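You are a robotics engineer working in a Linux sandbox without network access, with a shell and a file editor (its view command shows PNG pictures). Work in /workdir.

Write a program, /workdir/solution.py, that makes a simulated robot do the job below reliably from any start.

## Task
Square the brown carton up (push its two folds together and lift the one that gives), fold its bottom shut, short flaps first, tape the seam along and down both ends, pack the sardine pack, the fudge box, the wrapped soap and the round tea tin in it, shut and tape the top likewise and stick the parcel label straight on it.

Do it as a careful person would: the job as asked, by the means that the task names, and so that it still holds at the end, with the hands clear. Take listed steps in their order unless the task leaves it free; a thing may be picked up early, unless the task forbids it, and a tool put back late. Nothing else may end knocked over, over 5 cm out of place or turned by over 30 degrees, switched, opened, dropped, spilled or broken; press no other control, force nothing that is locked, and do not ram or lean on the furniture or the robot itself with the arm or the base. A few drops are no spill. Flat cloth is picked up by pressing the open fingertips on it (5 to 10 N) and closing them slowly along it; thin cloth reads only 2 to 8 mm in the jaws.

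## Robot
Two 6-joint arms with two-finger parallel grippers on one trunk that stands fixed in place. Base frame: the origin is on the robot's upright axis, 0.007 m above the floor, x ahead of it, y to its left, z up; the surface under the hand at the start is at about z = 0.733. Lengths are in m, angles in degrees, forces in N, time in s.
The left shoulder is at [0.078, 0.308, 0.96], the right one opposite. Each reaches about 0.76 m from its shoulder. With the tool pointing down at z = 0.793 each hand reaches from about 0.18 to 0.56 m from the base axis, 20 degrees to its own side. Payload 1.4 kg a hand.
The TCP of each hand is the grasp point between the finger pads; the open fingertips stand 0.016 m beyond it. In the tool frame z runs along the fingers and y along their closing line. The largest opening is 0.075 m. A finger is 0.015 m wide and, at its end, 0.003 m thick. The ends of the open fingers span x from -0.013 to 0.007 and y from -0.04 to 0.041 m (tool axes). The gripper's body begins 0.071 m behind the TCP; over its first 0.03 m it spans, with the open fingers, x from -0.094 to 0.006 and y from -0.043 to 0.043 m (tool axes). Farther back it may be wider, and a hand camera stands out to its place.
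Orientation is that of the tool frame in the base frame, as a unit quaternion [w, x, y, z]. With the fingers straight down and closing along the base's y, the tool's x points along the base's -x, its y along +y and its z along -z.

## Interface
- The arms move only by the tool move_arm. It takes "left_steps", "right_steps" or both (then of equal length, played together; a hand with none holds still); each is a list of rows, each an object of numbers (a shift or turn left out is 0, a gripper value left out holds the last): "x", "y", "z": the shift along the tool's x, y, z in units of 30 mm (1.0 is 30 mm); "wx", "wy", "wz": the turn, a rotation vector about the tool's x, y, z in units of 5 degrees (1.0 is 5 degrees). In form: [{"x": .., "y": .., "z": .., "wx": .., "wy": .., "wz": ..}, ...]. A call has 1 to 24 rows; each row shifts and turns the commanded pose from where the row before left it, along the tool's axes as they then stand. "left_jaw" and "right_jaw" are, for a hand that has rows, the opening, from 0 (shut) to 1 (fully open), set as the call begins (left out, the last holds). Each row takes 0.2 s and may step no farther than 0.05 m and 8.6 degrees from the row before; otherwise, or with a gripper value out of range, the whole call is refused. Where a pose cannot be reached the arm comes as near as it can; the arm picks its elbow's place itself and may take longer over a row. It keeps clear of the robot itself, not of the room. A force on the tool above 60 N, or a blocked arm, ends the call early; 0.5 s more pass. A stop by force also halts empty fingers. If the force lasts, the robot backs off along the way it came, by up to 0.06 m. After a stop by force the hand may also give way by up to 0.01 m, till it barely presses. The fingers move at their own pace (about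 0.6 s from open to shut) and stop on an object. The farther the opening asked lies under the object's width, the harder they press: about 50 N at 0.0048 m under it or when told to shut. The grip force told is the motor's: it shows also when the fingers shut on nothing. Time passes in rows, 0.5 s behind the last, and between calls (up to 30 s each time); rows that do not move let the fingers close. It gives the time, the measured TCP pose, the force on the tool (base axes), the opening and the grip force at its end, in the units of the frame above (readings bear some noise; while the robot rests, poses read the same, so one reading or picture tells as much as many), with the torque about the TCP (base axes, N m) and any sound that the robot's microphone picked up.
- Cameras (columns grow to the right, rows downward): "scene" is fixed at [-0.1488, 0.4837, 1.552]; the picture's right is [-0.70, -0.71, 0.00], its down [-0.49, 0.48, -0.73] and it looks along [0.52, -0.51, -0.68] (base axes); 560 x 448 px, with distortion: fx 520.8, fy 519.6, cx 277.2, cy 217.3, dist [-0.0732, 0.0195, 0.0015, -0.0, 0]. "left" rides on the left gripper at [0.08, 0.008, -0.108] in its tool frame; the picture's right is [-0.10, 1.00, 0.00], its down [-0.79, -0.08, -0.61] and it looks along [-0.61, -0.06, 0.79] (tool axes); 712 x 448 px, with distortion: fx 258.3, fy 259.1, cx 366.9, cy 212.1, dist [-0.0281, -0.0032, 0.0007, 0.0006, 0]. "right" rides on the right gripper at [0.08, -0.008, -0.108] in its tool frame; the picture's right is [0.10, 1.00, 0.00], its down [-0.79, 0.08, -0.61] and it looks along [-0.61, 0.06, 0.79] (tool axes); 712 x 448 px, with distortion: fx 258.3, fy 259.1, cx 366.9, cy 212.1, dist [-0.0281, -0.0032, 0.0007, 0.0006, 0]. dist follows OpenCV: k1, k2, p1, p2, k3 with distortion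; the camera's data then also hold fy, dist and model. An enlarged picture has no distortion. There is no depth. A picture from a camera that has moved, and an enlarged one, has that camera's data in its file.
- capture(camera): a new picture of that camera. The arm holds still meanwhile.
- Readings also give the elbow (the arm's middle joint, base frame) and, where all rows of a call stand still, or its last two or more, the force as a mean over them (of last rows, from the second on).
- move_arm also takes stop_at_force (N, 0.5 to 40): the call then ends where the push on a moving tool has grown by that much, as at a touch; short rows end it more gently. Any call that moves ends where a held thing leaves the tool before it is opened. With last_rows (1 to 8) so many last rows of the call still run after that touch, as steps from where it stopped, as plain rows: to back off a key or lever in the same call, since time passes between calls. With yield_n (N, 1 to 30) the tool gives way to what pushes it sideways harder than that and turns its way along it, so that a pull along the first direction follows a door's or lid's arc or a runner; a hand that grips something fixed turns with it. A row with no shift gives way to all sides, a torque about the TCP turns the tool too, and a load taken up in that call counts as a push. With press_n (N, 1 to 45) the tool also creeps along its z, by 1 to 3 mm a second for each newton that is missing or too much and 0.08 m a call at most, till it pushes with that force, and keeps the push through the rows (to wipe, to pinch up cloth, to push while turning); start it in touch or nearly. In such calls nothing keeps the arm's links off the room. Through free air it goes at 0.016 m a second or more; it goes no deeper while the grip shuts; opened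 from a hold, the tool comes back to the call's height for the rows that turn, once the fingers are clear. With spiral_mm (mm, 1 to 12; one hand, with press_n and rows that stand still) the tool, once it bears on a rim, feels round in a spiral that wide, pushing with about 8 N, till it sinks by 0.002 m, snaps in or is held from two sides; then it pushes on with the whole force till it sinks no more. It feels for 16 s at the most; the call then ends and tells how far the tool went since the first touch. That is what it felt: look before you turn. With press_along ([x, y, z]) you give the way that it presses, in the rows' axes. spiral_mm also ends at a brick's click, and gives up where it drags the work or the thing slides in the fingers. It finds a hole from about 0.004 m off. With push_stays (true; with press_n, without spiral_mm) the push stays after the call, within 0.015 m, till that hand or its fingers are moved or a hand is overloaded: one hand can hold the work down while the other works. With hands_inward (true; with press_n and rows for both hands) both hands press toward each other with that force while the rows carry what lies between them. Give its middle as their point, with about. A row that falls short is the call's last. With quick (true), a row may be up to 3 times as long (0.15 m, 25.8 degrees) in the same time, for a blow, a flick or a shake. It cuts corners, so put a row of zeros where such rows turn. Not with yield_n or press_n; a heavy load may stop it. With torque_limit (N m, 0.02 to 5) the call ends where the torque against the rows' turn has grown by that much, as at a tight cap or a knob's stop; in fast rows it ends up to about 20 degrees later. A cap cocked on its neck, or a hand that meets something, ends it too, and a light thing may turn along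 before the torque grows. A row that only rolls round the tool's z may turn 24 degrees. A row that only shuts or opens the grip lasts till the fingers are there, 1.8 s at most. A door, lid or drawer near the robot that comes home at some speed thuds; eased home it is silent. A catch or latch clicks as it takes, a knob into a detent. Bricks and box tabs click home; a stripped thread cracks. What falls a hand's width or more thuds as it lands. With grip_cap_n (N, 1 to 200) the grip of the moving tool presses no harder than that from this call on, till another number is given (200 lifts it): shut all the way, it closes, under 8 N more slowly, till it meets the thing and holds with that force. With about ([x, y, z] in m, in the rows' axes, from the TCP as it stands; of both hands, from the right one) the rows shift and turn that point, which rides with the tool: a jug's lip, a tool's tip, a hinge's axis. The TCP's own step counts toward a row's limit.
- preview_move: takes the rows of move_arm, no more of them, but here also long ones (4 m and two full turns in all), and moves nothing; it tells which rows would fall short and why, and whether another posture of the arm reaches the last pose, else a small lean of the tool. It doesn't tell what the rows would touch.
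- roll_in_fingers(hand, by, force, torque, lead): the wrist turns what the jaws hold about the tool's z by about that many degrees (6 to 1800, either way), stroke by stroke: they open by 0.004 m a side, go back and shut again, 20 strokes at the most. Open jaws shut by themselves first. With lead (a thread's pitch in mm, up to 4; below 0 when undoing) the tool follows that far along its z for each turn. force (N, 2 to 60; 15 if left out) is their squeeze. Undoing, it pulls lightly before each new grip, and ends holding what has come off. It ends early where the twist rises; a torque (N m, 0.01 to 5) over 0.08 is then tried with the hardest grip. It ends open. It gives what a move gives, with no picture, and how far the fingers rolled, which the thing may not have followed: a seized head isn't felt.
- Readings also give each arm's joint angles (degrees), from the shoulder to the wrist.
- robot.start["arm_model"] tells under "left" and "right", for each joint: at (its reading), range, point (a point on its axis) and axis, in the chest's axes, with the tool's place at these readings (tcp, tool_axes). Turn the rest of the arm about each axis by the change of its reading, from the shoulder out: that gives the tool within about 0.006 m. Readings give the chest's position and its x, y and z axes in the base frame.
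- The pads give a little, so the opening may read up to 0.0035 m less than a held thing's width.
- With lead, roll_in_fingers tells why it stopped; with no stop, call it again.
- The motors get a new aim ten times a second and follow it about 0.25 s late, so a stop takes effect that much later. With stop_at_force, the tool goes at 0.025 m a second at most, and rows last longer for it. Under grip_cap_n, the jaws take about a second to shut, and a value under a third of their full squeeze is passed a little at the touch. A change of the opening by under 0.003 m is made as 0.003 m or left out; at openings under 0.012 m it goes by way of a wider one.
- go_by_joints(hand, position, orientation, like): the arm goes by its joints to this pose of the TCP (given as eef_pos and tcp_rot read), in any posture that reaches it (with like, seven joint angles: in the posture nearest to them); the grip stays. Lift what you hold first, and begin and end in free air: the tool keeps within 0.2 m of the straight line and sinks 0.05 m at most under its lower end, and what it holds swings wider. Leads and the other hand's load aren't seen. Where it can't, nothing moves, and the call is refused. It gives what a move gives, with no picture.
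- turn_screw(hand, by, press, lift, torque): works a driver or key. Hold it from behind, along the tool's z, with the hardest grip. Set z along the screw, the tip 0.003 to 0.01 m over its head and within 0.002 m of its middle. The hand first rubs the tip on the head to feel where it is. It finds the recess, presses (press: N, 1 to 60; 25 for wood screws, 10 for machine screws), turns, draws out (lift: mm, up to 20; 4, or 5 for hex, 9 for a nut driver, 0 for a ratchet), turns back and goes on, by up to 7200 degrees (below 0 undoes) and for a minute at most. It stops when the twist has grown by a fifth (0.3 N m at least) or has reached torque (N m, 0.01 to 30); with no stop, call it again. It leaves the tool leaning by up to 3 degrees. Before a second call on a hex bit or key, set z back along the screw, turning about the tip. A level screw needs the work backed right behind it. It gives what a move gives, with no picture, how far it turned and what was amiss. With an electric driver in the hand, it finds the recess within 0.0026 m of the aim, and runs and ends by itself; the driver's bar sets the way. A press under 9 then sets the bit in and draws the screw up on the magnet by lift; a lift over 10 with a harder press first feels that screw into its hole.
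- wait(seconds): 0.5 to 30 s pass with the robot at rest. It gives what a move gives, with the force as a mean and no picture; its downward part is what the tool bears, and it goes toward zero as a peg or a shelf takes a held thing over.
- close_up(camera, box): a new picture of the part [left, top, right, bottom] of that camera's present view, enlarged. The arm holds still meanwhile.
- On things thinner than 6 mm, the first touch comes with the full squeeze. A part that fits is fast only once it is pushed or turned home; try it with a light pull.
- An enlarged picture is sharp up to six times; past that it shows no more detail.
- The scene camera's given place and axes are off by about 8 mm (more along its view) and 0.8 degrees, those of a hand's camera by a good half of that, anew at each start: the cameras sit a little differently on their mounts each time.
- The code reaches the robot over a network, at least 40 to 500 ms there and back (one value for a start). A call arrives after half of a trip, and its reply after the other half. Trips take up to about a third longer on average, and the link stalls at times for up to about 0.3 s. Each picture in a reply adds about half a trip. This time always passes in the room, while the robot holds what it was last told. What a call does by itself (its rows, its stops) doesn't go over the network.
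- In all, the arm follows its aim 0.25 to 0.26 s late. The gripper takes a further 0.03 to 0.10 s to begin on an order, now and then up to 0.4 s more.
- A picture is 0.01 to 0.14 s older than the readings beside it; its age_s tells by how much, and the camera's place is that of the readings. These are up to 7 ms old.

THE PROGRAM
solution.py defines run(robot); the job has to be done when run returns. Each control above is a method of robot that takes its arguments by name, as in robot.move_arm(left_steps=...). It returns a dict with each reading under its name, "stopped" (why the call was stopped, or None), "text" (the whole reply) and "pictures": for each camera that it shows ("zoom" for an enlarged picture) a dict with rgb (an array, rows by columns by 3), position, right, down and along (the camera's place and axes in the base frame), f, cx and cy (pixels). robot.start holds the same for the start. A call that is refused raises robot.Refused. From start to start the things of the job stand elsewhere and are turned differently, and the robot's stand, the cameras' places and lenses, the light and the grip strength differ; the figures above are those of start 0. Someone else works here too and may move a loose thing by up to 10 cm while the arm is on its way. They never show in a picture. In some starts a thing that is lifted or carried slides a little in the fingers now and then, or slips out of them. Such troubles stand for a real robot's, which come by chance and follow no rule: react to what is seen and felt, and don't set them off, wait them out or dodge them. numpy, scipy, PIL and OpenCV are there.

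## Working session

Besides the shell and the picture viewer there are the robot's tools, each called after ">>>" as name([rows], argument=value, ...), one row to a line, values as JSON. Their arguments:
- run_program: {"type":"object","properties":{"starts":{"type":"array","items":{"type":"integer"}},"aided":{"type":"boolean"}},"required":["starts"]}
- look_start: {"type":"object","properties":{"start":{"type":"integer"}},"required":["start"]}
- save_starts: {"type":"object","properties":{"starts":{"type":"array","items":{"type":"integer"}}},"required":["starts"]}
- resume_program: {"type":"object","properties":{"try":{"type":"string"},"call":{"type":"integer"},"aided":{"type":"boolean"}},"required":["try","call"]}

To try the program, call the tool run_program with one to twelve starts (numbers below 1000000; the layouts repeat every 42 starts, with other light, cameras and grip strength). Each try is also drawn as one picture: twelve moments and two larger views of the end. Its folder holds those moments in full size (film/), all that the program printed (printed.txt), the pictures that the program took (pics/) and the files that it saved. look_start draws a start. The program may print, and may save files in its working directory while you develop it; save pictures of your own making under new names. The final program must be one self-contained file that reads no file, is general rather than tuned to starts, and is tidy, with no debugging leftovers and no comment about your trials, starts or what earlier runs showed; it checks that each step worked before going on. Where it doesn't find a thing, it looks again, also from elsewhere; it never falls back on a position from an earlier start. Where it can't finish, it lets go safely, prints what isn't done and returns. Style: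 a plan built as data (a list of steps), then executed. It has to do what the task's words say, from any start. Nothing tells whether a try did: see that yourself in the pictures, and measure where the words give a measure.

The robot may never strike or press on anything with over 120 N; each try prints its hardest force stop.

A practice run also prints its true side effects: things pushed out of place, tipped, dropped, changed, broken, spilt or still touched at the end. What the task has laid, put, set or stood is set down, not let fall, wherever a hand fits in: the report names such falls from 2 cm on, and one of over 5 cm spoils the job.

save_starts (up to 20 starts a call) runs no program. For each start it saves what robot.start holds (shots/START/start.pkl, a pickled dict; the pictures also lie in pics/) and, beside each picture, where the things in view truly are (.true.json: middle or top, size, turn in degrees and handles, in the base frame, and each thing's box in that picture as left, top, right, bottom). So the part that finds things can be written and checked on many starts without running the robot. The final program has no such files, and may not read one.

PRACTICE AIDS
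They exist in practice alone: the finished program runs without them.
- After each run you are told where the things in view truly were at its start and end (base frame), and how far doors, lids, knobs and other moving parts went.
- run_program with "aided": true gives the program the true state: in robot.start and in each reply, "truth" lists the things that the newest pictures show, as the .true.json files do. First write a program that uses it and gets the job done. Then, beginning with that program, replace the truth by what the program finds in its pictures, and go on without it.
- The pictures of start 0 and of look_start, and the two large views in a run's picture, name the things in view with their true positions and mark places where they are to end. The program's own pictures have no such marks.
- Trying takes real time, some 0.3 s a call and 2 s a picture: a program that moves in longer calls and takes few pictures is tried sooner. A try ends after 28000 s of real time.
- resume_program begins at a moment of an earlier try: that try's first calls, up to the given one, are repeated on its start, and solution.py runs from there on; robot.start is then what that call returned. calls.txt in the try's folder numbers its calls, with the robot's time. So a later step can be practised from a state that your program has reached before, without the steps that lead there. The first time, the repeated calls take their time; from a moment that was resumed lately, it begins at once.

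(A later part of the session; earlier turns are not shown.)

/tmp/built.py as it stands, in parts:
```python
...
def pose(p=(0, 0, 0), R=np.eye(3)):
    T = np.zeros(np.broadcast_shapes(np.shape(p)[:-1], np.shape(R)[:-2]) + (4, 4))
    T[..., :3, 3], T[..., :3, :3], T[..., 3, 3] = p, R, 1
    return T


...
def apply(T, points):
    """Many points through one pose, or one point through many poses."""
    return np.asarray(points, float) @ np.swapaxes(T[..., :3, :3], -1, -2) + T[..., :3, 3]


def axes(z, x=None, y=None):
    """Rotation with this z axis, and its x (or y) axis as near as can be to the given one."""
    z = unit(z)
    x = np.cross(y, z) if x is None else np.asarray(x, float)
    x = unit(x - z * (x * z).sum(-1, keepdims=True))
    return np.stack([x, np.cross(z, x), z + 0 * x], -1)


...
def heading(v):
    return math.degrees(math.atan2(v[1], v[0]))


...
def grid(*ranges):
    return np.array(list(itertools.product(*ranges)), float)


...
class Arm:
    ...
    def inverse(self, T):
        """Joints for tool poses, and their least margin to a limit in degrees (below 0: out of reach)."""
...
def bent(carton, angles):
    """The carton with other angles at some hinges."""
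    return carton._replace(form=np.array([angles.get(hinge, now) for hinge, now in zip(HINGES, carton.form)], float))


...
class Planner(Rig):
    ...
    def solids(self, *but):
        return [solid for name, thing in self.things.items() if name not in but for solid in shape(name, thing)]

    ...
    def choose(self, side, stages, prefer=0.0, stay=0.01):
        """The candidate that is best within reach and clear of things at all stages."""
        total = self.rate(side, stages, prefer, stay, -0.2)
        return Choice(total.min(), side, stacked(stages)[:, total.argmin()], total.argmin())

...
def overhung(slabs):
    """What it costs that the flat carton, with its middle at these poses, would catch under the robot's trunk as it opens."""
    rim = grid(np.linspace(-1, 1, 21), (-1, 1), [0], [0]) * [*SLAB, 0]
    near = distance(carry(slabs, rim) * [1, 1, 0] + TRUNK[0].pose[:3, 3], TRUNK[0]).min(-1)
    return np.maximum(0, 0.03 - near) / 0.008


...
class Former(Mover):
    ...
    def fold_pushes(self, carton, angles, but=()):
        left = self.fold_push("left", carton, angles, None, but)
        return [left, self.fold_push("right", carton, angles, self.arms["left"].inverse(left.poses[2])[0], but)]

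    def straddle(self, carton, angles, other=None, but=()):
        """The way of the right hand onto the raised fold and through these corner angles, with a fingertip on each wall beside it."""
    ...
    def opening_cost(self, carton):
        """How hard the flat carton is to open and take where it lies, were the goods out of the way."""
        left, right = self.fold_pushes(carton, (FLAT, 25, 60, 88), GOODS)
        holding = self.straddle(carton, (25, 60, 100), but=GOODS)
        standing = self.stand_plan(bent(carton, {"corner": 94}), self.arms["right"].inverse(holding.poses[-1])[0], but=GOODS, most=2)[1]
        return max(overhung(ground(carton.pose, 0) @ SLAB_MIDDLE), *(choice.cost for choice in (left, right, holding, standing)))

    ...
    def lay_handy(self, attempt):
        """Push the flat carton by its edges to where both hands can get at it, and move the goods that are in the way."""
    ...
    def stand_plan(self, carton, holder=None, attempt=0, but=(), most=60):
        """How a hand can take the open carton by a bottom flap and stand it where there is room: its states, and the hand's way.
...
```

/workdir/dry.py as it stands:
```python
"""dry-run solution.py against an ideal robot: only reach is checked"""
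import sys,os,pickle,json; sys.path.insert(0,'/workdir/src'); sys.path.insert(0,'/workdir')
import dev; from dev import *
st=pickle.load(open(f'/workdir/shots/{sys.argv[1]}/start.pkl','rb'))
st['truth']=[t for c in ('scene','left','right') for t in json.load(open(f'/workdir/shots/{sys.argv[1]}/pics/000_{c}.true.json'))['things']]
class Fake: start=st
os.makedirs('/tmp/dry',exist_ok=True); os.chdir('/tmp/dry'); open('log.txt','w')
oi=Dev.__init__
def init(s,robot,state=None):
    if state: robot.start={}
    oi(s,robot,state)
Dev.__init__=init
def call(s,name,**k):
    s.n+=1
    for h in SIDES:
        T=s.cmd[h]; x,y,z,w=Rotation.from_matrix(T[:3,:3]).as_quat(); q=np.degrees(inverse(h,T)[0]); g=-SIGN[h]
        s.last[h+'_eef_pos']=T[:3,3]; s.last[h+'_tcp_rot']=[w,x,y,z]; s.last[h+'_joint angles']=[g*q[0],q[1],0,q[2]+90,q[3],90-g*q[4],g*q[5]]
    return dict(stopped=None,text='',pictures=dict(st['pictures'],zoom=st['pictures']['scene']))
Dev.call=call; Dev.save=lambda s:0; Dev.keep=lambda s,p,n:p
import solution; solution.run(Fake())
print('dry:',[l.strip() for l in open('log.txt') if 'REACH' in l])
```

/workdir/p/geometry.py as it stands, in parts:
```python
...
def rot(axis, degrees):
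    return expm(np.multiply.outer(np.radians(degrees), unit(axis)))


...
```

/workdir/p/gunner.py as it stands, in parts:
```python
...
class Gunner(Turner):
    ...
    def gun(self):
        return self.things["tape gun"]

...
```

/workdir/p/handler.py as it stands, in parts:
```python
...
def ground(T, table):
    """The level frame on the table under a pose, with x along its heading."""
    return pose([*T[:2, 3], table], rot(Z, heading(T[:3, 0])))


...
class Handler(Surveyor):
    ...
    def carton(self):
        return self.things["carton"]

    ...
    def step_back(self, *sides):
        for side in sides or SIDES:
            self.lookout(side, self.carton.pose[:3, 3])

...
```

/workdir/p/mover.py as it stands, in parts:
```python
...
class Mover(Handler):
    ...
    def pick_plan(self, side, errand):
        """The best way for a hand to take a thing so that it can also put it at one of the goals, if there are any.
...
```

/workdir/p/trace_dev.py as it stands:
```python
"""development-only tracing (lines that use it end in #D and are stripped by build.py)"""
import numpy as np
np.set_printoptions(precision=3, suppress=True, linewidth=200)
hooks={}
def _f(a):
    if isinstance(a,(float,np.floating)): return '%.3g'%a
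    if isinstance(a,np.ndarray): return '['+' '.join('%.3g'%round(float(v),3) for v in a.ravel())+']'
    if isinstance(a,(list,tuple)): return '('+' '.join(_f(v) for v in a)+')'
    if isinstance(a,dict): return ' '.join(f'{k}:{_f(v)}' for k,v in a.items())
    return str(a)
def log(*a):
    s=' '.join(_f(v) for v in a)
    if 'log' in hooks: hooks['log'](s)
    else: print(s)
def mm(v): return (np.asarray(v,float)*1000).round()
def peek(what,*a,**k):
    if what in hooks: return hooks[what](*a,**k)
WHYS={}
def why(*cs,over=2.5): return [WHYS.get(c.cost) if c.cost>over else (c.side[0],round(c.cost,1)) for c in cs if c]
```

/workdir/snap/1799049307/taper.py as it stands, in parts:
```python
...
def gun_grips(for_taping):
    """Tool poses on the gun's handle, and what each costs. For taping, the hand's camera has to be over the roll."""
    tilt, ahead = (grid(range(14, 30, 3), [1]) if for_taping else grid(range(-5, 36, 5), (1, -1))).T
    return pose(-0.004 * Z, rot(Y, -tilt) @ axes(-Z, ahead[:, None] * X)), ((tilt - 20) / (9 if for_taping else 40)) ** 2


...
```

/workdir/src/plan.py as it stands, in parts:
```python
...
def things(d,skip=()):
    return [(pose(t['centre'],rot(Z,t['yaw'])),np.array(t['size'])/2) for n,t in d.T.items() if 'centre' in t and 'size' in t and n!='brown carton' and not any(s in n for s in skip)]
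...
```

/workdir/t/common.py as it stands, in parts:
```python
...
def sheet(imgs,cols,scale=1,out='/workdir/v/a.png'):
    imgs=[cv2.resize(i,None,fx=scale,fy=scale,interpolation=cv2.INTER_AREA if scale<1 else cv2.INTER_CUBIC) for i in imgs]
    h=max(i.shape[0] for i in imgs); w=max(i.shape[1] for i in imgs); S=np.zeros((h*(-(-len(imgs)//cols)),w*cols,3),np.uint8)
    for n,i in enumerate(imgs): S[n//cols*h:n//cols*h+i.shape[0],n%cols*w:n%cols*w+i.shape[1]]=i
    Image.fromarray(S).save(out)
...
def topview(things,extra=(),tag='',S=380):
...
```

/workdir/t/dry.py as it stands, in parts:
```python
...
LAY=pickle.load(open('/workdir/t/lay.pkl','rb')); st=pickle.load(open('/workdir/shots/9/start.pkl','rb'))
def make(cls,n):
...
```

View /workdir/v/a.png

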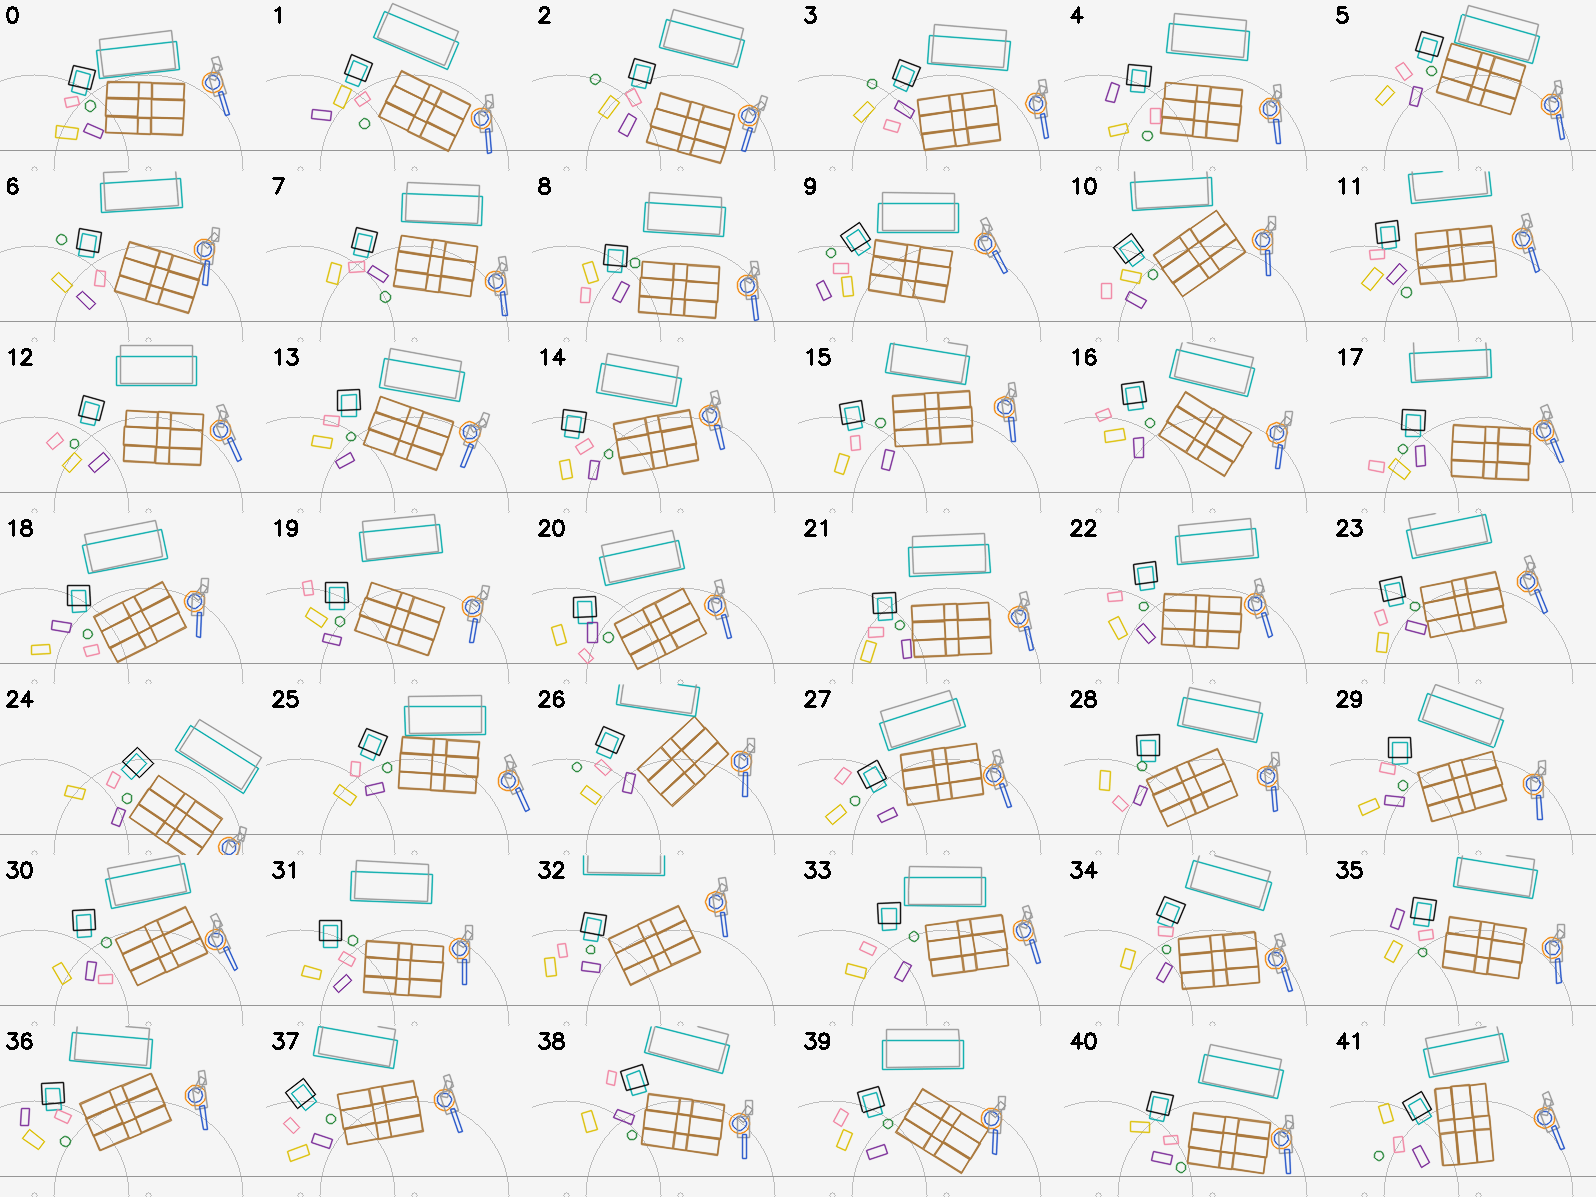

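```bash
cd /workdir; cat p/taper.py; cat > t/gc.py <<'F'
from dry import *
from job import *
import sys
for n in map(int,sys.argv[1:]) if sys.argv[1:] else sorted(LAY):
    j=make(Job,n); j.things.pop('carton')
    o=[]
    for t in (True,False):
        r=j.pick_plan('right',Errand('tape gun',*gun_grips(t))); o.append((round(r[0],1),WHYS[r[0]][2:] if r[0]>3 else ''))
    if o[0][0]>2.5: print(n,mm(apply(j.gun.pose@GUN_HOLD,0*X)[:2]),round(heading(j.gun.pose[:3,0])),*o)
F
cd t; time python3 gc.py
```

```text
from gunner import *

# ---------------------------------------------------------------- taping

# The roller's way: along the seam and above it, the gun's backward lean, and the push along the seam and upward.
# It goes lightly round the edges, where a push would make it jump.
END = LENGTH / 2 + CARD / 2 + ROLLER
TAPE_WAY = np.array([(-END - 0.05, -0.03, 12, 0, 0), (-END - 0.004, -0.068, 12, 0, 0), (-END, -0.068, 12, 6.2, 0), (-END, -0.011, 12, 6.2, 0),
                     (-END, -0.013, 12, 1, 0), (-END + 0.002, 0.015, 14, 0.5, 0), (-0.107, ROLLER + 0.002, 16, 0.5, 0),
                     (-0.107, ROLLER, 16, 0.5, -6), (-0.116, ROLLER, 16, 0, -6), (0.01, ROLLER, 16, 0.7, -6),
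                     (0.092, ROLLER, -25, 0.7, -6), (0.114, ROLLER, -30, 0, -6), (0.114, ROLLER, -30, 0, -1), (END + 0.002, 0.012, -40, 0, 0),
                     (END + 0.002, -0.016, -45, 0, 0), (END, -0.016, -45, -5.4, 0), (END, -0.068, -45, -5.4, 0), (END + 0.004, -0.068, -45, 0, 0),
                     (END + 0.045, -0.066, -31, 0, 0)])

# The way's stretches: from which row to which, and how often the tape is heard to pay out if it sticks all along: one way, and to and fro.
UP_WALL, OVER_EDGE, FIRST_HALF = (0, 3, 3, 3), (3, 8, 0, 0), (8, 9, 6, 11)
SECOND_HALF, DOWN_WALL, CUT = (9, 11, 5, 9), (11, 16, 3, 3), (16, 18, 0, 0)
HANDOVER = SECOND_HALF[0]

# The left hand holds first on both long flaps, then beside the seam; steeply and with both pads, else it slides or digs in.
# The jaws' opening; and the choices for the far fingertip's place along and across the seam, and the hand's heading, tilt and roll.
FIRST_HOLD = OPEN, grid((0.065, 0.08), [-OPEN / 2], [0], range(0, 37, 4), [180])
SECOND_HOLD = 0.055, grid((0.06, 0.08, 0.1), [-0.074], range(50, 91, 5), (31, 35, 39), [0])


def gun_poses(S, way):
    return S @ pose(way[:, :1] * X + way[:, 1:2] * Z, rot(Y, -way[:, 2]) @ axes(Y, -Z))


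class Taper(Gunner):
    """Tapes a seam with the gun in the right hand, while the left one holds the carton."""

    def taping(self):
        """The errand of taking the gun in a grip that reaches all along the seam."""
        grips, prefer = gun_grips(True)
        stages = [Stage(gun @ GUN_HOLD @ grips @ turn(Y, slid), 0, ()) for gun in gun_poses(seam_frame(self.carton), TAPE_WAY) for slid in (-3, 3)]
        prefer = prefer + np.minimum(2 * self.rate("right", stages, stay=0), DOABLE)
        return Errand("tape gun", grips, prefer - prefer.min())

    def hold_for(self, S, moments, opening, choices):
        """The left hand's best way to press on the shut carton while the gun passes."""
        along, _, head, tilt, roll = choices.T
        turns, solids = rot(Z, -head) @ rot(Y, 180 + tilt) @ rot(Z, roll), self.solids("carton", "tape gun")
        poses = S @ tip_at(choices[:, :3] * [1, 1, 0] + opening / 2 * np.abs(turns[:, :, 1]) * [-1, 1, 0], turns)
        stages = [Stage(P, opening, solids + gun, other=q) for P, some in ((pose(0.075 * Z) @ poses, moments[:1]), (poses, moments)) for gun, q in some]
        return self.choose("left", stages, ((tilt - 25) / 30) ** 2 + 10 * (along - along.min()))

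    def tape_plan(self, carton, grip):
        """The right hand's way with the gun, and the left hand's two holds."""
        S, held = seam_frame(carton), balls_round(shape("tape gun", Thing(pose())), grip)
        guns = gun_poses(S, TAPE_WAY)
        way = self.choose("right", [Stage(gun @ grip, 0.022, self.solids("carton", "tape gun"), held=held) for gun in guns], stay=0)
        bulk = [solid._replace(half=np.add(solid.half, 0.012 * bool(solid.colour))) for solid in shape("tape gun", Thing(pose()))]
        passing = [(moved(gun, bulk), q) for gun, q in zip(guns, self.arms["right"].inverse(way.poses)[0])][HANDOVER:]
        return way, self.hold_for(S, passing[:1], *FIRST_HOLD), self.hold_for(S, passing, *SECOND_HOLD)

    def set_for_taping(self, attempt, end):
        """Set the carton so that the gun gets all along its seam. If the gun is in the hand already, it is put back for this only at need."""
        def cost(carton, grip=GUN_HOLD @ gun_grips(True)[0][2]):
            return max(0, np.dot([choice.cost for choice in self.tape_plan(carton, grip)], [3, 1, 1]) - 3.5)

        if self.load["right"].name:
            folded = flap_angles(self.watch(free=["left"]), LONG, end).min() > AJAR - 5
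            if folded and cost(self.carton, inv(self.load["right"].thing.pose)) < 2 * FAIR:
                return
            self.return_gun(0)
            if not folded:
                raise Failed("a long flap has risen")
        elif self.gun_amiss()[0] > 0.1 and attempt < 2:
            self.return_gun(0)
        self.set_handy(attempt, TAPING, further_cost=cost)

    def roll(self, S, way):
        """Run the roller through these rows of its way. Where it presses, it follows the card as that yields, and is held back if it runs ahead."""
        grip, plane = inv(self.load["right"].thing.pose), S[:3, :3:2]
        for start, goal in zip(way, way[1:]):
            for step in np.linspace(start, goal, int(np.linalg.norm((goal - start)[:2]) / 0.017) + 2)[1:]:
                gun, push, inward = gun_poses(S, step[None])[0], plane @ step[3:], plane @ np.sign(np.trunc(step[3:] / 3))
                sunk = np.clip((self.point("right") - gun[:3, 3]) @ inward, -0.006, 0.014) if self.push["right"] @ inward > 3 else 0.006
                onward = plane @ np.sign(np.trunc((goal - start)[:2] / 0.01)) * inward.any()
                gun = pose(sunk * inward + 0.8 * min(0, self.lag("right") @ onward) * onward) @ gun
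                heard = len(self.sounds)  #D
                self.creep({"right": gun @ grip}, 0.004, 2, 4, {"right": unit(push)}, speed=0.04, push={"right": push})
                log("     roll", mm(step[:2]), mm(apply(inv(S), self.point("right"))), (self.effort("right") @ S[:3, :3]).round(), self.sounds[heard:].replace("heard: ", ""))  #D
                if self.opening("right") < 0.012:
                    raise Failed("the tape gun slipped out of the jaws")
                if inward.any() and np.linalg.norm(self.lag("right")) > 0.022:
                    raise Failed("the tape gun's roller left its way")

    def lay_tape(self, S, *stretches):
        """Roll along stretches, and to and fro over each, more firmly, if too little tape paid out. Gives whether it stuck all along."""
        stuck = True
        for first, last, once, twice in stretches:
            way = TAPE_WAY[first:last + 1]
            self.roll(S, way)
            log("   rips", self.sounds.count("rip"), "of", once)  #D
            if self.sounds.count("rip") < once:
                firm, self.sounds = way[np.abs(way[:, 3:] - way[-1, 3:]).max(1) < 1] * [1, 1, 1, 1.25, 1.4], ""
                back = np.where(np.abs(firm[:, 3:4]) < 1, [1, 1, 1, -1, 1], 1) * firm
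                self.roll(S, [*back[::-1], *firm])
                log("   again", self.sounds.count("rip"))  #D
                stuck &= self.sounds.count("rip") >= twice
            self.sounds = ""
        return stuck

    def tape(self, attempt, end):
        """Press the long flaps shut, and lay tape up one end of the carton, along the seam and down the other end."""
        self.shut.discard(end)
        if not self.load["right"].name:
            self.take_gun(self.taping())
        for _ in range(2):
            way, first, second = self.tape_plan(self.watch(free=["left"]), inv(self.load["right"].thing.pose))
            log("   tape", why(way, first, second))  #D
            self.come_to([way, first], (None, OPEN))
            self.check_held("right")
        self.move({"left": pose(0.035 * Z) @ first.poses[1]}, 0.05)
        self.creep({"left": first.poses[1]}, 0.005, 2, loose={"left": Z}, speed=GENTLY, push={"left": -20 * Z})
        carton = self.watch(bent(self.carton, {(wall, end): 90 for wall in WALLS}), free=())
        if flap_angles(carton, LONG, end).min() < 78:
            raise Failed("the long flaps did not go down")
        S, self.things["carton"] = seam_frame(carton), bent(carton, {(wall, end): 90 for wall in WALLS})
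        self.shut.add(end)
        self.load["right"] = self.load["right"]._replace(point=self.load["right"].thing.pose[:3, 3])
        self.sounds = ""
        stuck = self.lay_tape(S, UP_WALL, OVER_EDGE, FIRST_HALF)
        self.ease(*SIDES, right=-6 * Z)
        self.move({"left": first.poses[0]}, 0.05)
        second = self.tape_plan(self.watch(free=()), inv(self.load["right"].thing.pose))[2]
        log("   second", why(second))  #D
        self.come_to([second], SECOND_HOLD[:1])
        self.move({"left": pose(0.03 * Z) @ second.poses[1]})
        self.creep({"left": second.poses[1]}, 0.004, 2, loose={"left": Z}, speed=0.035)
        self.move({"left": second.poses[1]}, rest=3, push={"left": (0.7 * len(self.packed) - 20) * Z})
        S = seam_frame(self.watch(free=()))
        stuck &= self.lay_tape(S, SECOND_HALF, DOWN_WALL, CUT)
        self.load["right"] = self.load["right"]._replace(point=TIP)
        self.lift_off("left")
        log("   lifted off", mm(self.lag("left")), self.effort("left").round())  #D
        self.lookout("left", S[:3, 3], 0.5, 0.45)
        if not stuck:
            raise Failed("the tape did not stick all along")
6 [ 457. -612.] -7 (np.float64(35.7), ('margin', -16, 'lack', array([0., 0.]), 'q', array([-48.,  37.,   5.,  32.,  17., 133.]))) (np.float64(0.1), '')
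     strain right:(104 40) 31
10 [ 510. -593.] 1 (np.float64(32.0), ('margin', -13, 'lack', array([0., 0.]), 'q', array([-43.,  46.,  -8.,  37.,  18., 131.]))) (np.float64(0.1), '')
11 [ 524. -580.] 16 (np.float64(4.1), ('margin', 2, 'lack', array([0., 0.]), 'q', array([-43.,  64., -42.,  67.,  25., 115.]))) (np.float64(0.2), '')
13 [ 393. -593.] -20 (np.float64(49.6), ('margin', -26, 'lack', array([0., 0.]), 'q', array([-51.,  25.,  29.,  18.,  14., 143.]))) (np.float64(0.1), '')
14 [ 491. -498.] 12 (np.float64(25.7), ('margin', -9, 'lack', array([0., 0.]), 'q', array([-36.,  34.,  11.,  32.,  19., 126.]))) (np.float64(0.1), '')
15 [ 532. -643.] 7 (np.float64(20.6), ('margin', -5, 'lack', array([0., 0.]), 'q', array([-46.,  62., -39.,  55.,  20., 122.]))) (np.float64(0.5), '')
16 [ 390. -656.] -8 (np.float64(22.5), ('margin', -6, 'lack', array([0., 0.]), 'q', array([-59.,  38.,   6.,  33.,  19., 123.]))) (np.float64(0.1), '')
18 [ 405. -568.] -2 (np.float64(25.6), ('margin', -8, 'lack', array([0., 0.]), 'q', array([-52.,  27.,  24.,  25.,  22., 125.]))) (np.float64(0.1), '')
19 [ 374. -619.] -10 (np.float64(27.7), ('margin', -10, 'lack', array([0., 0.]), 'q', array([-58.,  29.,  20.,  27.,  19., 127.]))) (np.float64(0.1), '')
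25 [ 380. -852.] 25 (np.float64(53.1), ('margin', -27, 'lack', array([0., 0.]), 'q', array([-70.,  82., -76.,  74.,  22.,  93.]))) (np.float64(52.8), ('margin', -27, 'lack', array([0., 0.]), 'q', array([-66.,  79., -76.,  73.,  33., -81.])))
26 [ 464. -645.] -2 (np.float64(25.1), ('margin', -8, 'lack', array([0., 0.]), 'q', array([-51.,  47.,  -9.,  39.,  19., 125.]))) (np.float64(0.1), '')
31 [ 378. -566.] 0 (np.float64(18.5), ('margin', -3, 'lack', array([0., 0.]), 'q', array([-55.,  26.,  28.,  24.,  23., 119.]))) (np.float64(0.1), '')
32 [ 628. -525.] 7 (np.float64(41.4), ('margin', -20, 'lack', array([0., 0.]), 'q', array([-28.,  65., -46.,  56.,  14., 138.]))) (np.float64(1.1), '')
     strain right:(103 40) 31
33 [ 484. -755.] 17 (np.float64(14.8), ('margin', 1, 'lack', array([0., 0.]), 'q', array([-56.,  70., -55.,  57.,  17., 116.]))) (np.float64(14.1), ('margin', 2, 'lack', array([0., 0.]), 'q', array([-58.,  67., -45.,  47.,  24., 115.])))
36 [ 511. -586.] 8 (np.float64(22.4), ('margin', -6, 'lack', array([0., 0.]), 'q', array([-43.,  48., -12.,  42.,  20., 123.]))) (np.float64(0.1), '')
37 [ 494. -508.] 18 (np.float64(16.2), ('margin', -1, 'lack', array([0., 0.]), 'q', array([-39.,  39.,   6.,  33.,  23., 117.]))) (np.float64(0.1), '')
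39 [ 383. -560.] -4 (np.float64(26.0), ('margin', -9, 'lack', array([0., 0.]), 'q', array([-53.,  25.,  31.,  19.,  22., 125.]))) (np.float64(0.1), '')
real	0m11.429s
user	0m10.261s
sys	0m1.141s
```

```bash
cd /workdir; sed -n 1,142p p/arms.py | grep -n "def limits" -A32; cat > t/gc2.py <<'F'
from dry import *
from job import *
for n,d in ((25,0),(33,0),(25,.04)):
    j=make(Job,n); j.things.pop('carton'); j.things['tape gun']=Thing(pose([.5*d,-.86*d,0])@j.gun.pose)
    for lean in (9,15,21,27,33,39):
        tilt,ahead,tw=grid(range(-5,46,5),(1,-1),(0,-8,8)).T
        G=pose(-0.004 * Z, rot(Y, -tilt) @ axes(-Z, ahead[:, None] * X))
        P=j.gun.pose@GUN_HOLD@pose(.0003*lean*Z,rot(Z,tw)@rot(X,-lean))@G
        c=j.choose('right',[Stage(pose(.045*Z)@P@pose(-.025*Z),.046,j.solids()),Stage(P,.046,j.solids('tape gun'))],np.abs(tw)/10)
        print(n,d,lean,round(c.cost,1),tilt[c.index],ahead[c.index],tw[c.index],WHYS[c.cost][2:])
F
cd t; mv gc.py gcost.py; python3 gc2.py
```

```text
107:    def limits(self):
108-        return LOW[self.side] + np.maximum(self.offsets, 0), HIGH[self.side] + np.minimum(self.offsets, 0)
109-
110-    def balls(self, q, hand):
111-        """Centres and radii of the balls that cover the arm, after those of its hand."""
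112-        frames = self.frames(q)
113-        groups = [(frames[6], hand)] + [(frames[k], balls) for k, balls in ARM_BALLS.items()]
114-        return np.concatenate([carry(*group) for group in groups], -2), np.concatenate([balls[:, 3] for _, balls in groups])
115-
116-    def lumps(self, q, opening, own_camera):
117-        """Convex groups of balls that hide things from a camera."""
118-        frames = self.frames(q)
119-        parts = hand_parts(opening)
120-        parts[:3] = [part * [1, 1, 1, 0] + np.c_[0 * r, 0.3 * r * np.sign(part[:, 1]), 0 * r, 1.3 * r] for part in parts[:3] for r in [part[:, 3]]]
121-        groups = [(frames[6], part) for part in parts[:4 if own_camera else 5]]
122-        groups += [(frames[0], np.array([(0, 0, -0.1, 0.05), (0.01, 0, 0, 0.055)])), (frames[2], ARM_BALLS[2][:4]),
123-                   (frames[1], np.array([(0, 0, 0, 0.045), (0, 0, UPPER, 0.045)])), (frames[3], ARM_BALLS[3])]
124-        return [(carry(*group), group[1][:, 3] + (0.003 if own_camera else 0.01)) for group in groups]
125-
126-
127-AS_READ = {side: Arm(side) for side in SIDES}
128-
129-
130-def off_trunk(centres, radii):
131-    """How far each ball is from the trunk."""
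132-    return np.min([distance(centres, solid) for solid in TRUNK], 0) - radii
133-
134-
135-def admissible(side, Q, opening):
136-    """The nearest joint vectors that the robot will take as a command."""
137-    for _ in range(2):
138-        room = off_trunk(*AS_READ[side].balls(Q[:, None] + 0.001 * np.eye(7, 6), np.vstack(hand_parts(opening)))).min(-1)
139-        slope = (room[:, :6] - room[:, 6:]) / 0.001
25 0 9 49.1 45.0 -1.0 -8.0 ('margin', -26, 'lack', array([0., 0.]), 'q', array([-69.,  81., -76.,  72.,  44., -84.]))
25 0 15 32.1 40.0 -1.0 -8.0 ('margin', -14, 'lack', array([0., 0.]), 'q', array([-67.,  80., -76.,  66.,  38., -83.]))
25 0 21 16.9 40.0 -1.0 -8.0 ('margin', -2, 'lack', array([0., 0.]), 'q', array([-67.,  81., -76.,  60.,  38., -83.]))
25 0 27 1.4 25.0 -1.0 0.0 ('margin', 4, 'lack', array([0., 0.]), 'q', array([-63.,  68., -53.,  47.,  24., -88.]))
25 0 33 0.2 -5.0 1.0 0.0 ('margin', 15, 'lack', array([0., 0.]), 'q', array([-62.,  59., -34.,  32.,  -7.,  93.]))
25 0 39 0.0 10.0 1.0 0.0 ('margin', 21, 'lack', array([0., 0.]), 'q', array([-67.,  57., -24.,  18.,  11.,  89.]))
     strain right:(103 40) 31
33 0 9 1.6 45.0 -1.0 -8.0 ('margin', 8, 'lack', array([0., 0.]), 'q', array([-55.,  65., -44.,  39.,  36., -58.]))
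33 0 15 0.6 45.0 -1.0 0.0 ('margin', 10, 'lack', array([0., 0.]), 'q', array([-55.,  64., -42.,  38.,  38., -68.]))
33 0 21 0.1 45.0 -1.0 0.0 ('margin', 20, 'lack', array([0., 0.]), 'q', array([-54.,  58., -28.,  25.,  36., -69.]))
33 0 27 0.1 45.0 -1.0 0.0 ('margin', 29, 'lack', array([0., 0.]), 'q', array([-54.,  54., -18.,  14.,  34., -70.]))
33 0 33 0.1 40.0 -1.0 0.0 ('margin', 36, 'lack', array([0., 0.]), 'q', array([-51.,  50., -10.,   6.,  26., -70.]))
33 0 39 0.1 40.0 -1.0 0.0 ('margin', 44, 'lack', array([0., 0.]), 'q', array([-51.,  48.,  -3.,  -4.,  24., -72.]))
25 0.04 9 78.7 45.0 -1.0 -8.0 ('margin', -45, 'lack', array([0., 0.]), 'q', array([-68.,  82., -76.,  71.,  44., -83.]))
25 0.04 15 59.5 45.0 -1.0 -8.0 ('margin', -33, 'lack', array([0., 0.]), 'q', array([-68.,  82., -76.,  65.,  43., -83.]))
25 0.04 21 42.7 40.0 -1.0 -8.0 ('margin', -21, 'lack', array([0., 0.]), 'q', array([-67.,  81., -76.,  59.,  37., -82.]))
25 0.04 27 28.3 35.0 -1.0 -8.0 ('margin', -11, 'lack', array([0., 0.]), 'q', array([-65.,  81., -76.,  54.,  31., -81.]))
25 0.04 33 15.5 35.0 -1.0 -8.0 ('margin', -1, 'lack', array([0., 0.]), 'q', array([-65.,  73., -58.,  37.,  30., -82.]))
25 0.04 39 1.1 20.0 -1.0 0.0 ('margin', 6, 'lack', array([0., 0.]), 'q', array([-61.,  66., -43.,  27.,  17., -87.]))
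```

```bash
cd /workdir; grep -E "nudge|opening cost|FAILED|STEP" runs/108_start27/log.txt | cut -c1-170 | head -14; ls t
```

```text
47 STEP 1 calibrate | sim 104 wall 166 cpu 26
53    opening cost 12.6
53    nudge [11.2] -5.43 right 0.707 [484 -185] 102
69    opening cost 9.44
69    nudge [3.39] 2.91 right 0.772 [465 -163] 107
94 STEP 2 lay_handy | sim 180 wall 241 cpu 43
100 FAILED open_up the right hand lacks reach or room (open_up:365 break_open:222 come_to:180)
121    opening cost 9.38
121    nudge [3.36] 2.93 right 0.782 [464 -163] 107
121 STEP 2 lay_handy | sim 199 wall 282 cpu 56
127 FAILED open_up the right hand lacks reach or room (open_up:365 break_open:222 come_to:180)
147    opening cost 9.36
147    nudge [3.38] 2.92 right 0.777 [464 -163] 107
147 STEP 2 lay_handy | sim 229 wall 324 cpu 67
D.sh
D5.sh
addlay.py
body.py
cal.pkl
cal1.py
cal2.py
cal3.pkl
cal3.py
cal4.py
cal5.py
cal6.py
cal7.py
col.py
common.py
crop.py
d1.py
d2.py
d3.py
d4.py
d5.py
dims.py
dry.py
fg.py
fg2.py
fr.pkl
fr.py
gc2.py
gcost.py
lay.pkl
lf.py
map.py
map2.py
map3.py
map4.py
map5.py
mklay.py
mosaic.py
q1.py
s0.py
smoke.py
tv.py
x.py
```

```bash
cd /workdir/t; cat smoke.py; cat > nd.py <<'F'
from dry import *
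from job import *
import trace_dev,sys
L=[]; trace_dev.hooks.update(log=lambda s:L.append(s))
def parts(j,c):
    l,r=j.fold_pushes(c,(FLAT,25,60,88),GOODS); h=j.straddle(c,(25,60,100),but=GOODS)
    s=j.stand_plan(bent(c,{"corner":94}),j.arms["right"].inverse(h.poses[-1])[0],but=GOODS,most=2)[1]
    return [round(float(x),1) for x in (overhung(ground(c.pose,0)@SLAB_MIDDLE),l.cost,r.cost,h.cost,s.cost)],[WHYS[x.cost][2:] for x in (l,r,h,s) if x.cost>3]
def slab(c): G=ground(c.pose,0)@SLAB_MIDDLE; return '%d %d %d'%(*mm(G[:2,3]),heading(G[:3,0]))
if __name__=='__main__':
  I=[]
  for n in map(int,sys.argv[2:]):
    t=time.process_time(); j=make(Job,n); L.clear(); trail=[]
    w=j.watch
    def watch(*a,**k): c=w(*a,**k); trail.append(c); return c
    j.watch=watch; j.effort=lambda s:np.zeros(3)
    for attempt in range(3):
        try: j.lay_handy(attempt)
        except Failed as e: L.append('FAILED %s'%e); j.load={s:Load() for s in SIDES}; j.step_back(); continue
        if j.opening_cost(j.carton)<6: break
    print(n,[slab(c) for c in trail],*parts(j,j.carton),'with goods',[round(c.cost,1) for c in j.fold_pushes(j.carton,(FLAT,25,60,88))],'moved',sum('put ' in l for l in L),[l for l in L if 'FAILED' in l],'cpu',round(time.process_time()-t),flush=True)
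    I.append(topview(j.things,[Solid(ground(c.pose,0)@SLAB_MIDDLE,SLAB,(200,200,255)) for c in trail[:-1]],str(n),300))
  sheet(I,3,out='/workdir/v/%s.png'%sys.argv[1])
F
export OPENBLAS_NUM_THREADS=1; (python3 nd.py a 24 27 41 25 39 40 > /tmp/a.txt 2>&1 &  python3 nd.py b 31 32 33 34 35 36 37 38 > /tmp/b.txt 2>&1; wait); cat /tmp/a.txt /tmp/b.txt | sed 's/np.float64//g; s/array//g'
```

```text
"""dry run of every step with a fake robot: shows Python errors before a real run"""
from dry import *
from job import *
import trace_dev,traceback
trace_dev.hooks['log']=lambda s:None
def carton(j,x,y,yaw,roll,c,top,bot): j.things['carton']=resting(Thing(pose([x,y,0],rot(Z,yaw)@rot(X,roll)),np.array([c,*top,*bot],float)),j.table)
O,S,C=[0]*4,[90,0,90,0],[90]*4
STATE={'open_up':(.44,-.16,80,90,2,O,O),'square':(.38,-.16,100,180,70,O,O),'crease_short':(.38,-.16,100,180,90,O,O),'fold_short':(.38,-.16,100,180,90,O,[31,0,31,0]),
 'fold_long':(.38,-.16,105,180,90,O,S),'set_for_taping':(.38,-.16,105,180,90,O,[90,45,90,45]),'tape':(.4,-.2,128,180,90,O,[90,45,90,45]),'return_gun':None,
 'turn_over':(.4,-.2,128,180,90,O,C),'pack':(.38,-.2,100,0,90,O,C),'set_handy':(.42,-.25,80,0,90,O,C),'take_label':(.4,-.2,128,0,90,C,C),'lay_label':None,'press_label':None,'haul':(.4,-.2,128,0,90,C,C)}
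j=make(Job,3); out=[]; done=set()
def haul(j,a):
    for s in GUN_STANCES:
        j.things['tape gun']=Thing(pose([.5,-.55,0],rot(Z,150))@gun_stance(j.table,*s))
        try: j.haul_gun()
        except Failed as e: out.append(str(e))
for step in PLAN[1:]+[Step('',haul)]:
    n=step.action.__name__
    if n in done or sys.argv[1:] and n not in sys.argv[1:]: continue
    done.add(n)
    if STATE.get(n): j.load={s:Load() for s in SIDES}; j.things=dict(j.home,**j.things); carton(j,*STATE[n]); j.carefully(j.step_back)
    try: step.action(j,0,*step.arguments); out.append(n+' ok')
    except Failed as e: out.append(f'{n}: {e}')
    except Exception as e: out.append(f"\n {n} CRASH {[f'{f.name}:{f.lineno}' for f in traceback.extract_tb(e.__traceback__)[1:]]} {e}\n")
print('; '.join(out))
Still running in the background as job /tmp/bash_jobs.1000/378108819152 (pid 9114).
```

View /workdir/v/a.png

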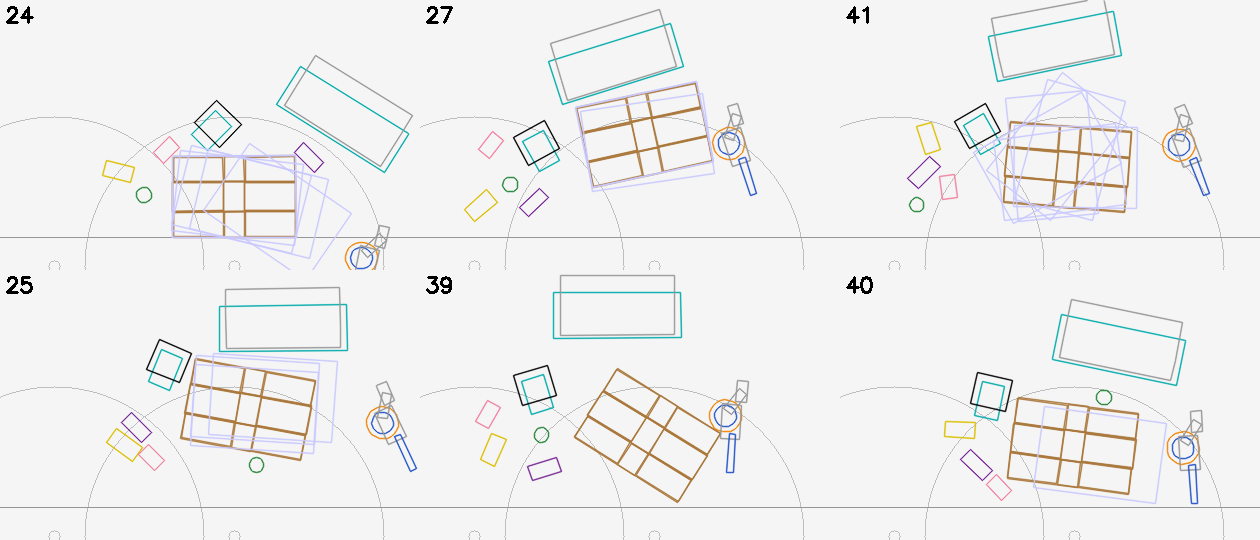

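```bash
sleep 30; cat /tmp/a.txt /tmp/b.txt | sed 's/np.float64//g; s/array//g'
```

```text
24 ['243 -445 55', '270 -384 76', '284 -325 76', '291 -311 83', '294 -301 90', '294 -301 90', '294 -301 90'] [4.7, 0.1, 1.9, 0.5, 25.1] [('margin', 10, 'lack', ([2.4, 1.2, 1.3, 1.3, 1.2, 1.2, 1.2, 0. ]), 'q', ([-97.,  22.,  64., -78.,  26.,  63.]))] with goods [(1.0), (1.9)] moved 3 [] cpu 31
27 ['475 -278 98', '501 -269 102', '501 -269 102', '501 -269 102'] [0.0, 2.1, 8.9, 1.4, 1.0] [('margin', 5, 'lack', ([0. , 1.2, 1.2, 0. , 0. , 0. , 0. ]), 'q', ([-31.,  69., -51.,  67.,  36., -51.]))] with goods [(2.1), (8.9)] moved 1 [] cpu 34
41 ['430 -227 -174', '449 -288 164', '461 -242 141', '424 -213 119', '376 -253 97', '393 -305 89', '393 -278 85'] [0.0, 1.7, 0.7, 0.1, 1.5] [] with goods [(1.7), (0.7)] moved 1 [] cpu 34
25 ['524 -430 86', '517 -370 86', '487 -368 86', '484 -347 79'] [0.0, 1.6, 1.2, 0.4, 1.5] [] with goods [(1.6), (1.2)] moved 3 [] cpu 11
39 ['398 -279 58'] [2.6, 1.0, 1.4, 0.0, 1.3] [] with goods [(1.0), (1.4)] moved 1 [] cpu 5
40 ['333 -387 82', '364 -297 82'] [0.0, 0.8, 1.2, 0.2, 1.7] [] with goods [(0.8), (1.2)] moved 3 [] cpu 6
31 ['349 -244 86'] [0.0, 0.1, 1.5, 0.1, 2.0] [] with goods [(0.8), (1.5)] moved 0 [] cpu 2
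32 ['475 -165 115', '496 -194 93'] [0.0, 1.4, 0.5, 0.2, 1.5] [] with goods [(1.5), (0.5)] moved 0 [] cpu 5
33 ['474 -411 97', '462 -326 84'] [0.0, 0.5, 1.2, 0.1, 1.6] [] with goods [(0.5), (1.2)] moved 2 [] cpu 5
34 ['394 -335 95', '390 -293 81'] [0.0, 0.0, 1.6, 0.1, 1.8] [] with goods [(0.1), (1.6)] moved 2 [] cpu 9
```

```bash
ps aux | grep nd.py | head -3; pkill -f "nd.py b"; cd /workdir/t; OPENBLAS_NUM_THREADS=1 timeout -s INT 60 python3 nd.py b 35 2>&1 | grep -v "^    " | tail -14 | cut -c1-200
```

```text
agent     9161  0.0  0.0   4320  2664 ?        S    23:50   0:00 grep nd.py
Traceback (most recent call last):
  File "/workdir/t/nd.py", line 18, in <module>
  File "/workdir/p/former.py", line 169, in lay_handy
  File "/workdir/p/former.py", line 153, in nudge_plan
  File "/workdir/p/handler.py", line 35, in cheapest_of
  File "/workdir/p/former.py", line 151, in plan
  File "/workdir/p/former.py", line 114, in opening_cost
  File "/workdir/p/former.py", line 85, in fold_pushes
  File "/workdir/p/former.py", line 80, in fold_push
  File "/workdir/p/arms.py", line 98, in inverse
KeyboardInterrupt
```

```bash
cd /workdir/t; cat > x.py <<'F'
from nd import *
for n in (35,36,37,38):
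    j=make(Job,n); t=time.time(); print(n,slab(j.carton),parts(j,j.carton),j.carton.form,j.carton.pose[2],j.table,time.time()-t)
F
OPENBLAS_NUM_THREADS=1 python3 x.py; grep -E "seen|trim" ../runs/109_start35/log.txt | cut -c1-220
```

```text
35 462 -331 81 ([0.0, 0.4, 1.2, 0.2, 8.9], [('margin', 9, 'lack', array([0. , 1. , 1.3, 1.3, 1.2, 1.2, 1.2, 0. ]), 'q', array([-55.,  31.,  53., -79., -24.,  81.]))]) [2. 0. 0. 0. 0. 0. 0. 0. 0.] [0.     1.     0.     0.8374] 0.7483569402531083 0.36533308029174805
36 498 -181 113 ([0.0, 0.1, 2.8, 1.4, 2.0], []) [2. 0. 0. 0. 0. 0. 0. 0. 0.] [0.     1.     0.     0.8315] 0.7424818128042335 0.3688240051269531
37 494 -122 100 ([0.0, 0.0, 2.1, 0.2, 2.4], []) [2. 0. 0. 0. 0. 0. 0. 0. 0.] [0.     1.     0.     0.8291] 0.7400555431329772 0.3509225845336914
38 432 -314 81 ([0.0, 0.2, 2.5, 0.1, 2.1], []) [2. 0. 0. 0. 0. 0. 0. 0. 0.] [0.     1.     0.     0.8352] 0.7461779297564811 0.4443085193634033
5   seen carton 0.82/0.82 397 [474 -245 95] yaw 81 roll 90 pitch 0 c 2 top [0 -0 -0 0] bot [-0 0 0 0] ERR [1 -1 -4] -0.1 [0 0 -0 -0 0 -0 0 0 0]
5   seen leaflet 0.47/0.57 132 [750 -387 0] -9
45 trim [-4 2 -1 45 29 -51 2 -3 -1 -1 6 3 -1 2 -0 -4 -2 -3 -1 7 -3 3 39 -29 -0 -2 -3 -9 6 3 1 -2 0 -1 -13 -1 -3 -0 4 5 2 -2] table 748 chi [0 7 1 0 3 5 1 7 1 3 4 2 4 3 3 5 1 3 7 1 0 1] 22
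45   seen feeder 0.74/0.74 852 [636 -8 74] -9 ERR [0 -2 -2] 0.5 []
45   seen tape gun 0.53/0.53 782 [571 -743 30] 3 ERR [6 2 -1] 1.6 []
45   seen sardine pack 0.62/0.63 297 [441 147 13] 151 ERR [3 -2 -1] 0.3 [-0.03]
45   seen fudge box 0.83/0.83 325 [613 124 18] 160 ERR [1 0 -0] -0.7 [-0.05]
45   seen wrapped soap 0.75/0.75 549 [530 -25 14] 97 ERR [2 -3 -1] 0.4 [-0]
45   seen tea tin 0.57/0.69 343 [438 -8 21] 74 ERR [1 -3 1] 0 [-0.08]
```

```bash
cd /workdir/t; cat > x.py <<'F'
from nd import *
for n in (35,36,37,38,31,33):
    j=make(Job,n); c=j.carton; h=j.straddle(c,(25,60,100),but=GOODS)
    for most in (2,60):
        cs,s=j.stand_plan(bent(c,{"corner":94}),j.arms["right"].inverse(h.poses[-1])[0],but=GOODS,most=most)
        print(n,most,slab(c),round(s.cost,1),mm(cs[-1].pose[:2,3]),round(heading(cs[-1].pose[:3,0])),grid(range(-70, 71, 10), (0, 180), np.linspace(-1, 1, 7), (0, -12, -24))[s.index],WHYS[s.cost][2:])
F
OPENBLAS_NUM_THREADS=1 python3 x.py
```

```text
35 2 462 -331 81 8.9 [ 480. -197.] 118 [-70.   0.  -1. -12.] ('margin', 9, 'lack', array([0. , 1. , 1.3, 1.3, 1.2, 1.2, 1.2, 0. ]), 'q', array([-55.,  31.,  53., -79., -24.,  81.]))
35 60 462 -331 81 2.2 [ 480. -117.] 118 [-70.       0.      -0.3333 -12.    ] ('margin', 9, 'lack', array([0. , 0.3, 0.3, 0.3, 0.2, 0.3, 0.3, 0. ]), 'q', array([-61.,  35.,  42., -73., -18.,  80.]))
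36 2 498 -181 113 2.0 [ 440. -157.] 118 [-70.       0.      -0.3333 -12.    ] ('margin', 11, 'lack', array([0. , 0.3, 0.3, 0.3, 0.2, 0.3, 0.3, 0. ]), 'q', array([-77.,  35.,  47., -77.,  30.,  76.]))
36 60 498 -181 113 2.0 [ 440. -157.] 118 [-70.       0.      -0.3333 -12.    ] ('margin', 11, 'lack', array([0. , 0.3, 0.3, 0.3, 0.2, 0.3, 0.3, 0. ]), 'q', array([-77.,  35.,  47., -77.,  30.,  76.]))
37 2 494 -122 100 2.4 [ 440. -117.] 118 [-60.       0.      -0.3333 -24.    ] ('margin', 6, 'lack', array([0. , 0. , 0. , 0. , 0. , 0.1, 0.1, 0. ]), 'q', array([-65.,  13.,  70., -71.,  13.,  66.]))
37 60 494 -122 100 1.5 [440. -77.] 118 [-60.       0.      -0.3333 -24.    ] ('margin', 15, 'lack', array([0. , 0. , 0. , 0. , 0. , 0.1, 0.1, 0. ]), 'q', array([-65.,  13.,  70., -71.,  13.,  66.]))
38 2 432 -314 81 2.1 [ 440. -157.] 118 [-70.       0.      -0.3333 -12.    ] ('margin', 10, 'lack', array([0. , 0.3, 0.3, 0.3, 0.2, 0.3, 0.3, 0. ]), 'q', array([-65.,  33.,  49., -78., -14.,  80.]))
38 60 432 -314 81 2.1 [ 440. -157.] 118 [-70.       0.      -0.3333 -12.    ] ('margin', 10, 'lack', array([0. , 0.3, 0.3, 0.3, 0.2, 0.3, 0.3, 0. ]), 'q', array([-65.,  33.,  49., -78., -14.,  80.]))
31 2 349 -244 86 2.0 [ 360. -157.] 118 [-60.       0.      -0.6667 -24.    ] ('margin', 15, 'lack', array([0.2, 0. , 0.2, 0.2, 0.2, 0.2, 0.2, 0. ]), 'q', array([-86.,  12.,  70., -70.,  19.,  65.]))
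31 60 349 -244 86 2.0 [ 360. -157.] 118 [-60.       0.      -0.6667 -24.    ] ('margin', 15, 'lack', array([0.2, 0. , 0.2, 0.2, 0.2, 0.2, 0.2, 0. ]), 'q', array([-86.,  12.,  70., -70.,  19.,  65.]))
33 2 474 -411 97 1.6 [ 440. -117.] 118 [-70.       0.      -0.3333 -12.    ] ('margin', 17, 'lack', array([0. , 0.3, 0.3, 0.3, 0.2, 0.3, 0.3, 0. ]), 'q', array([-77.,  53.,   6., -55.,  15.,  78.]))
33 60 474 -411 97 1.3 [ 400. -117.] 118 [-60.       0.      -0.6667 -12.    ] ('margin', 19, 'lack', array([0.1, 0.1, 0.2, 0.2, 0.2, 0.2, 0.2, 0. ]), 'q', array([-80.,  50.,   9., -53.,  27.,  76.]))
```

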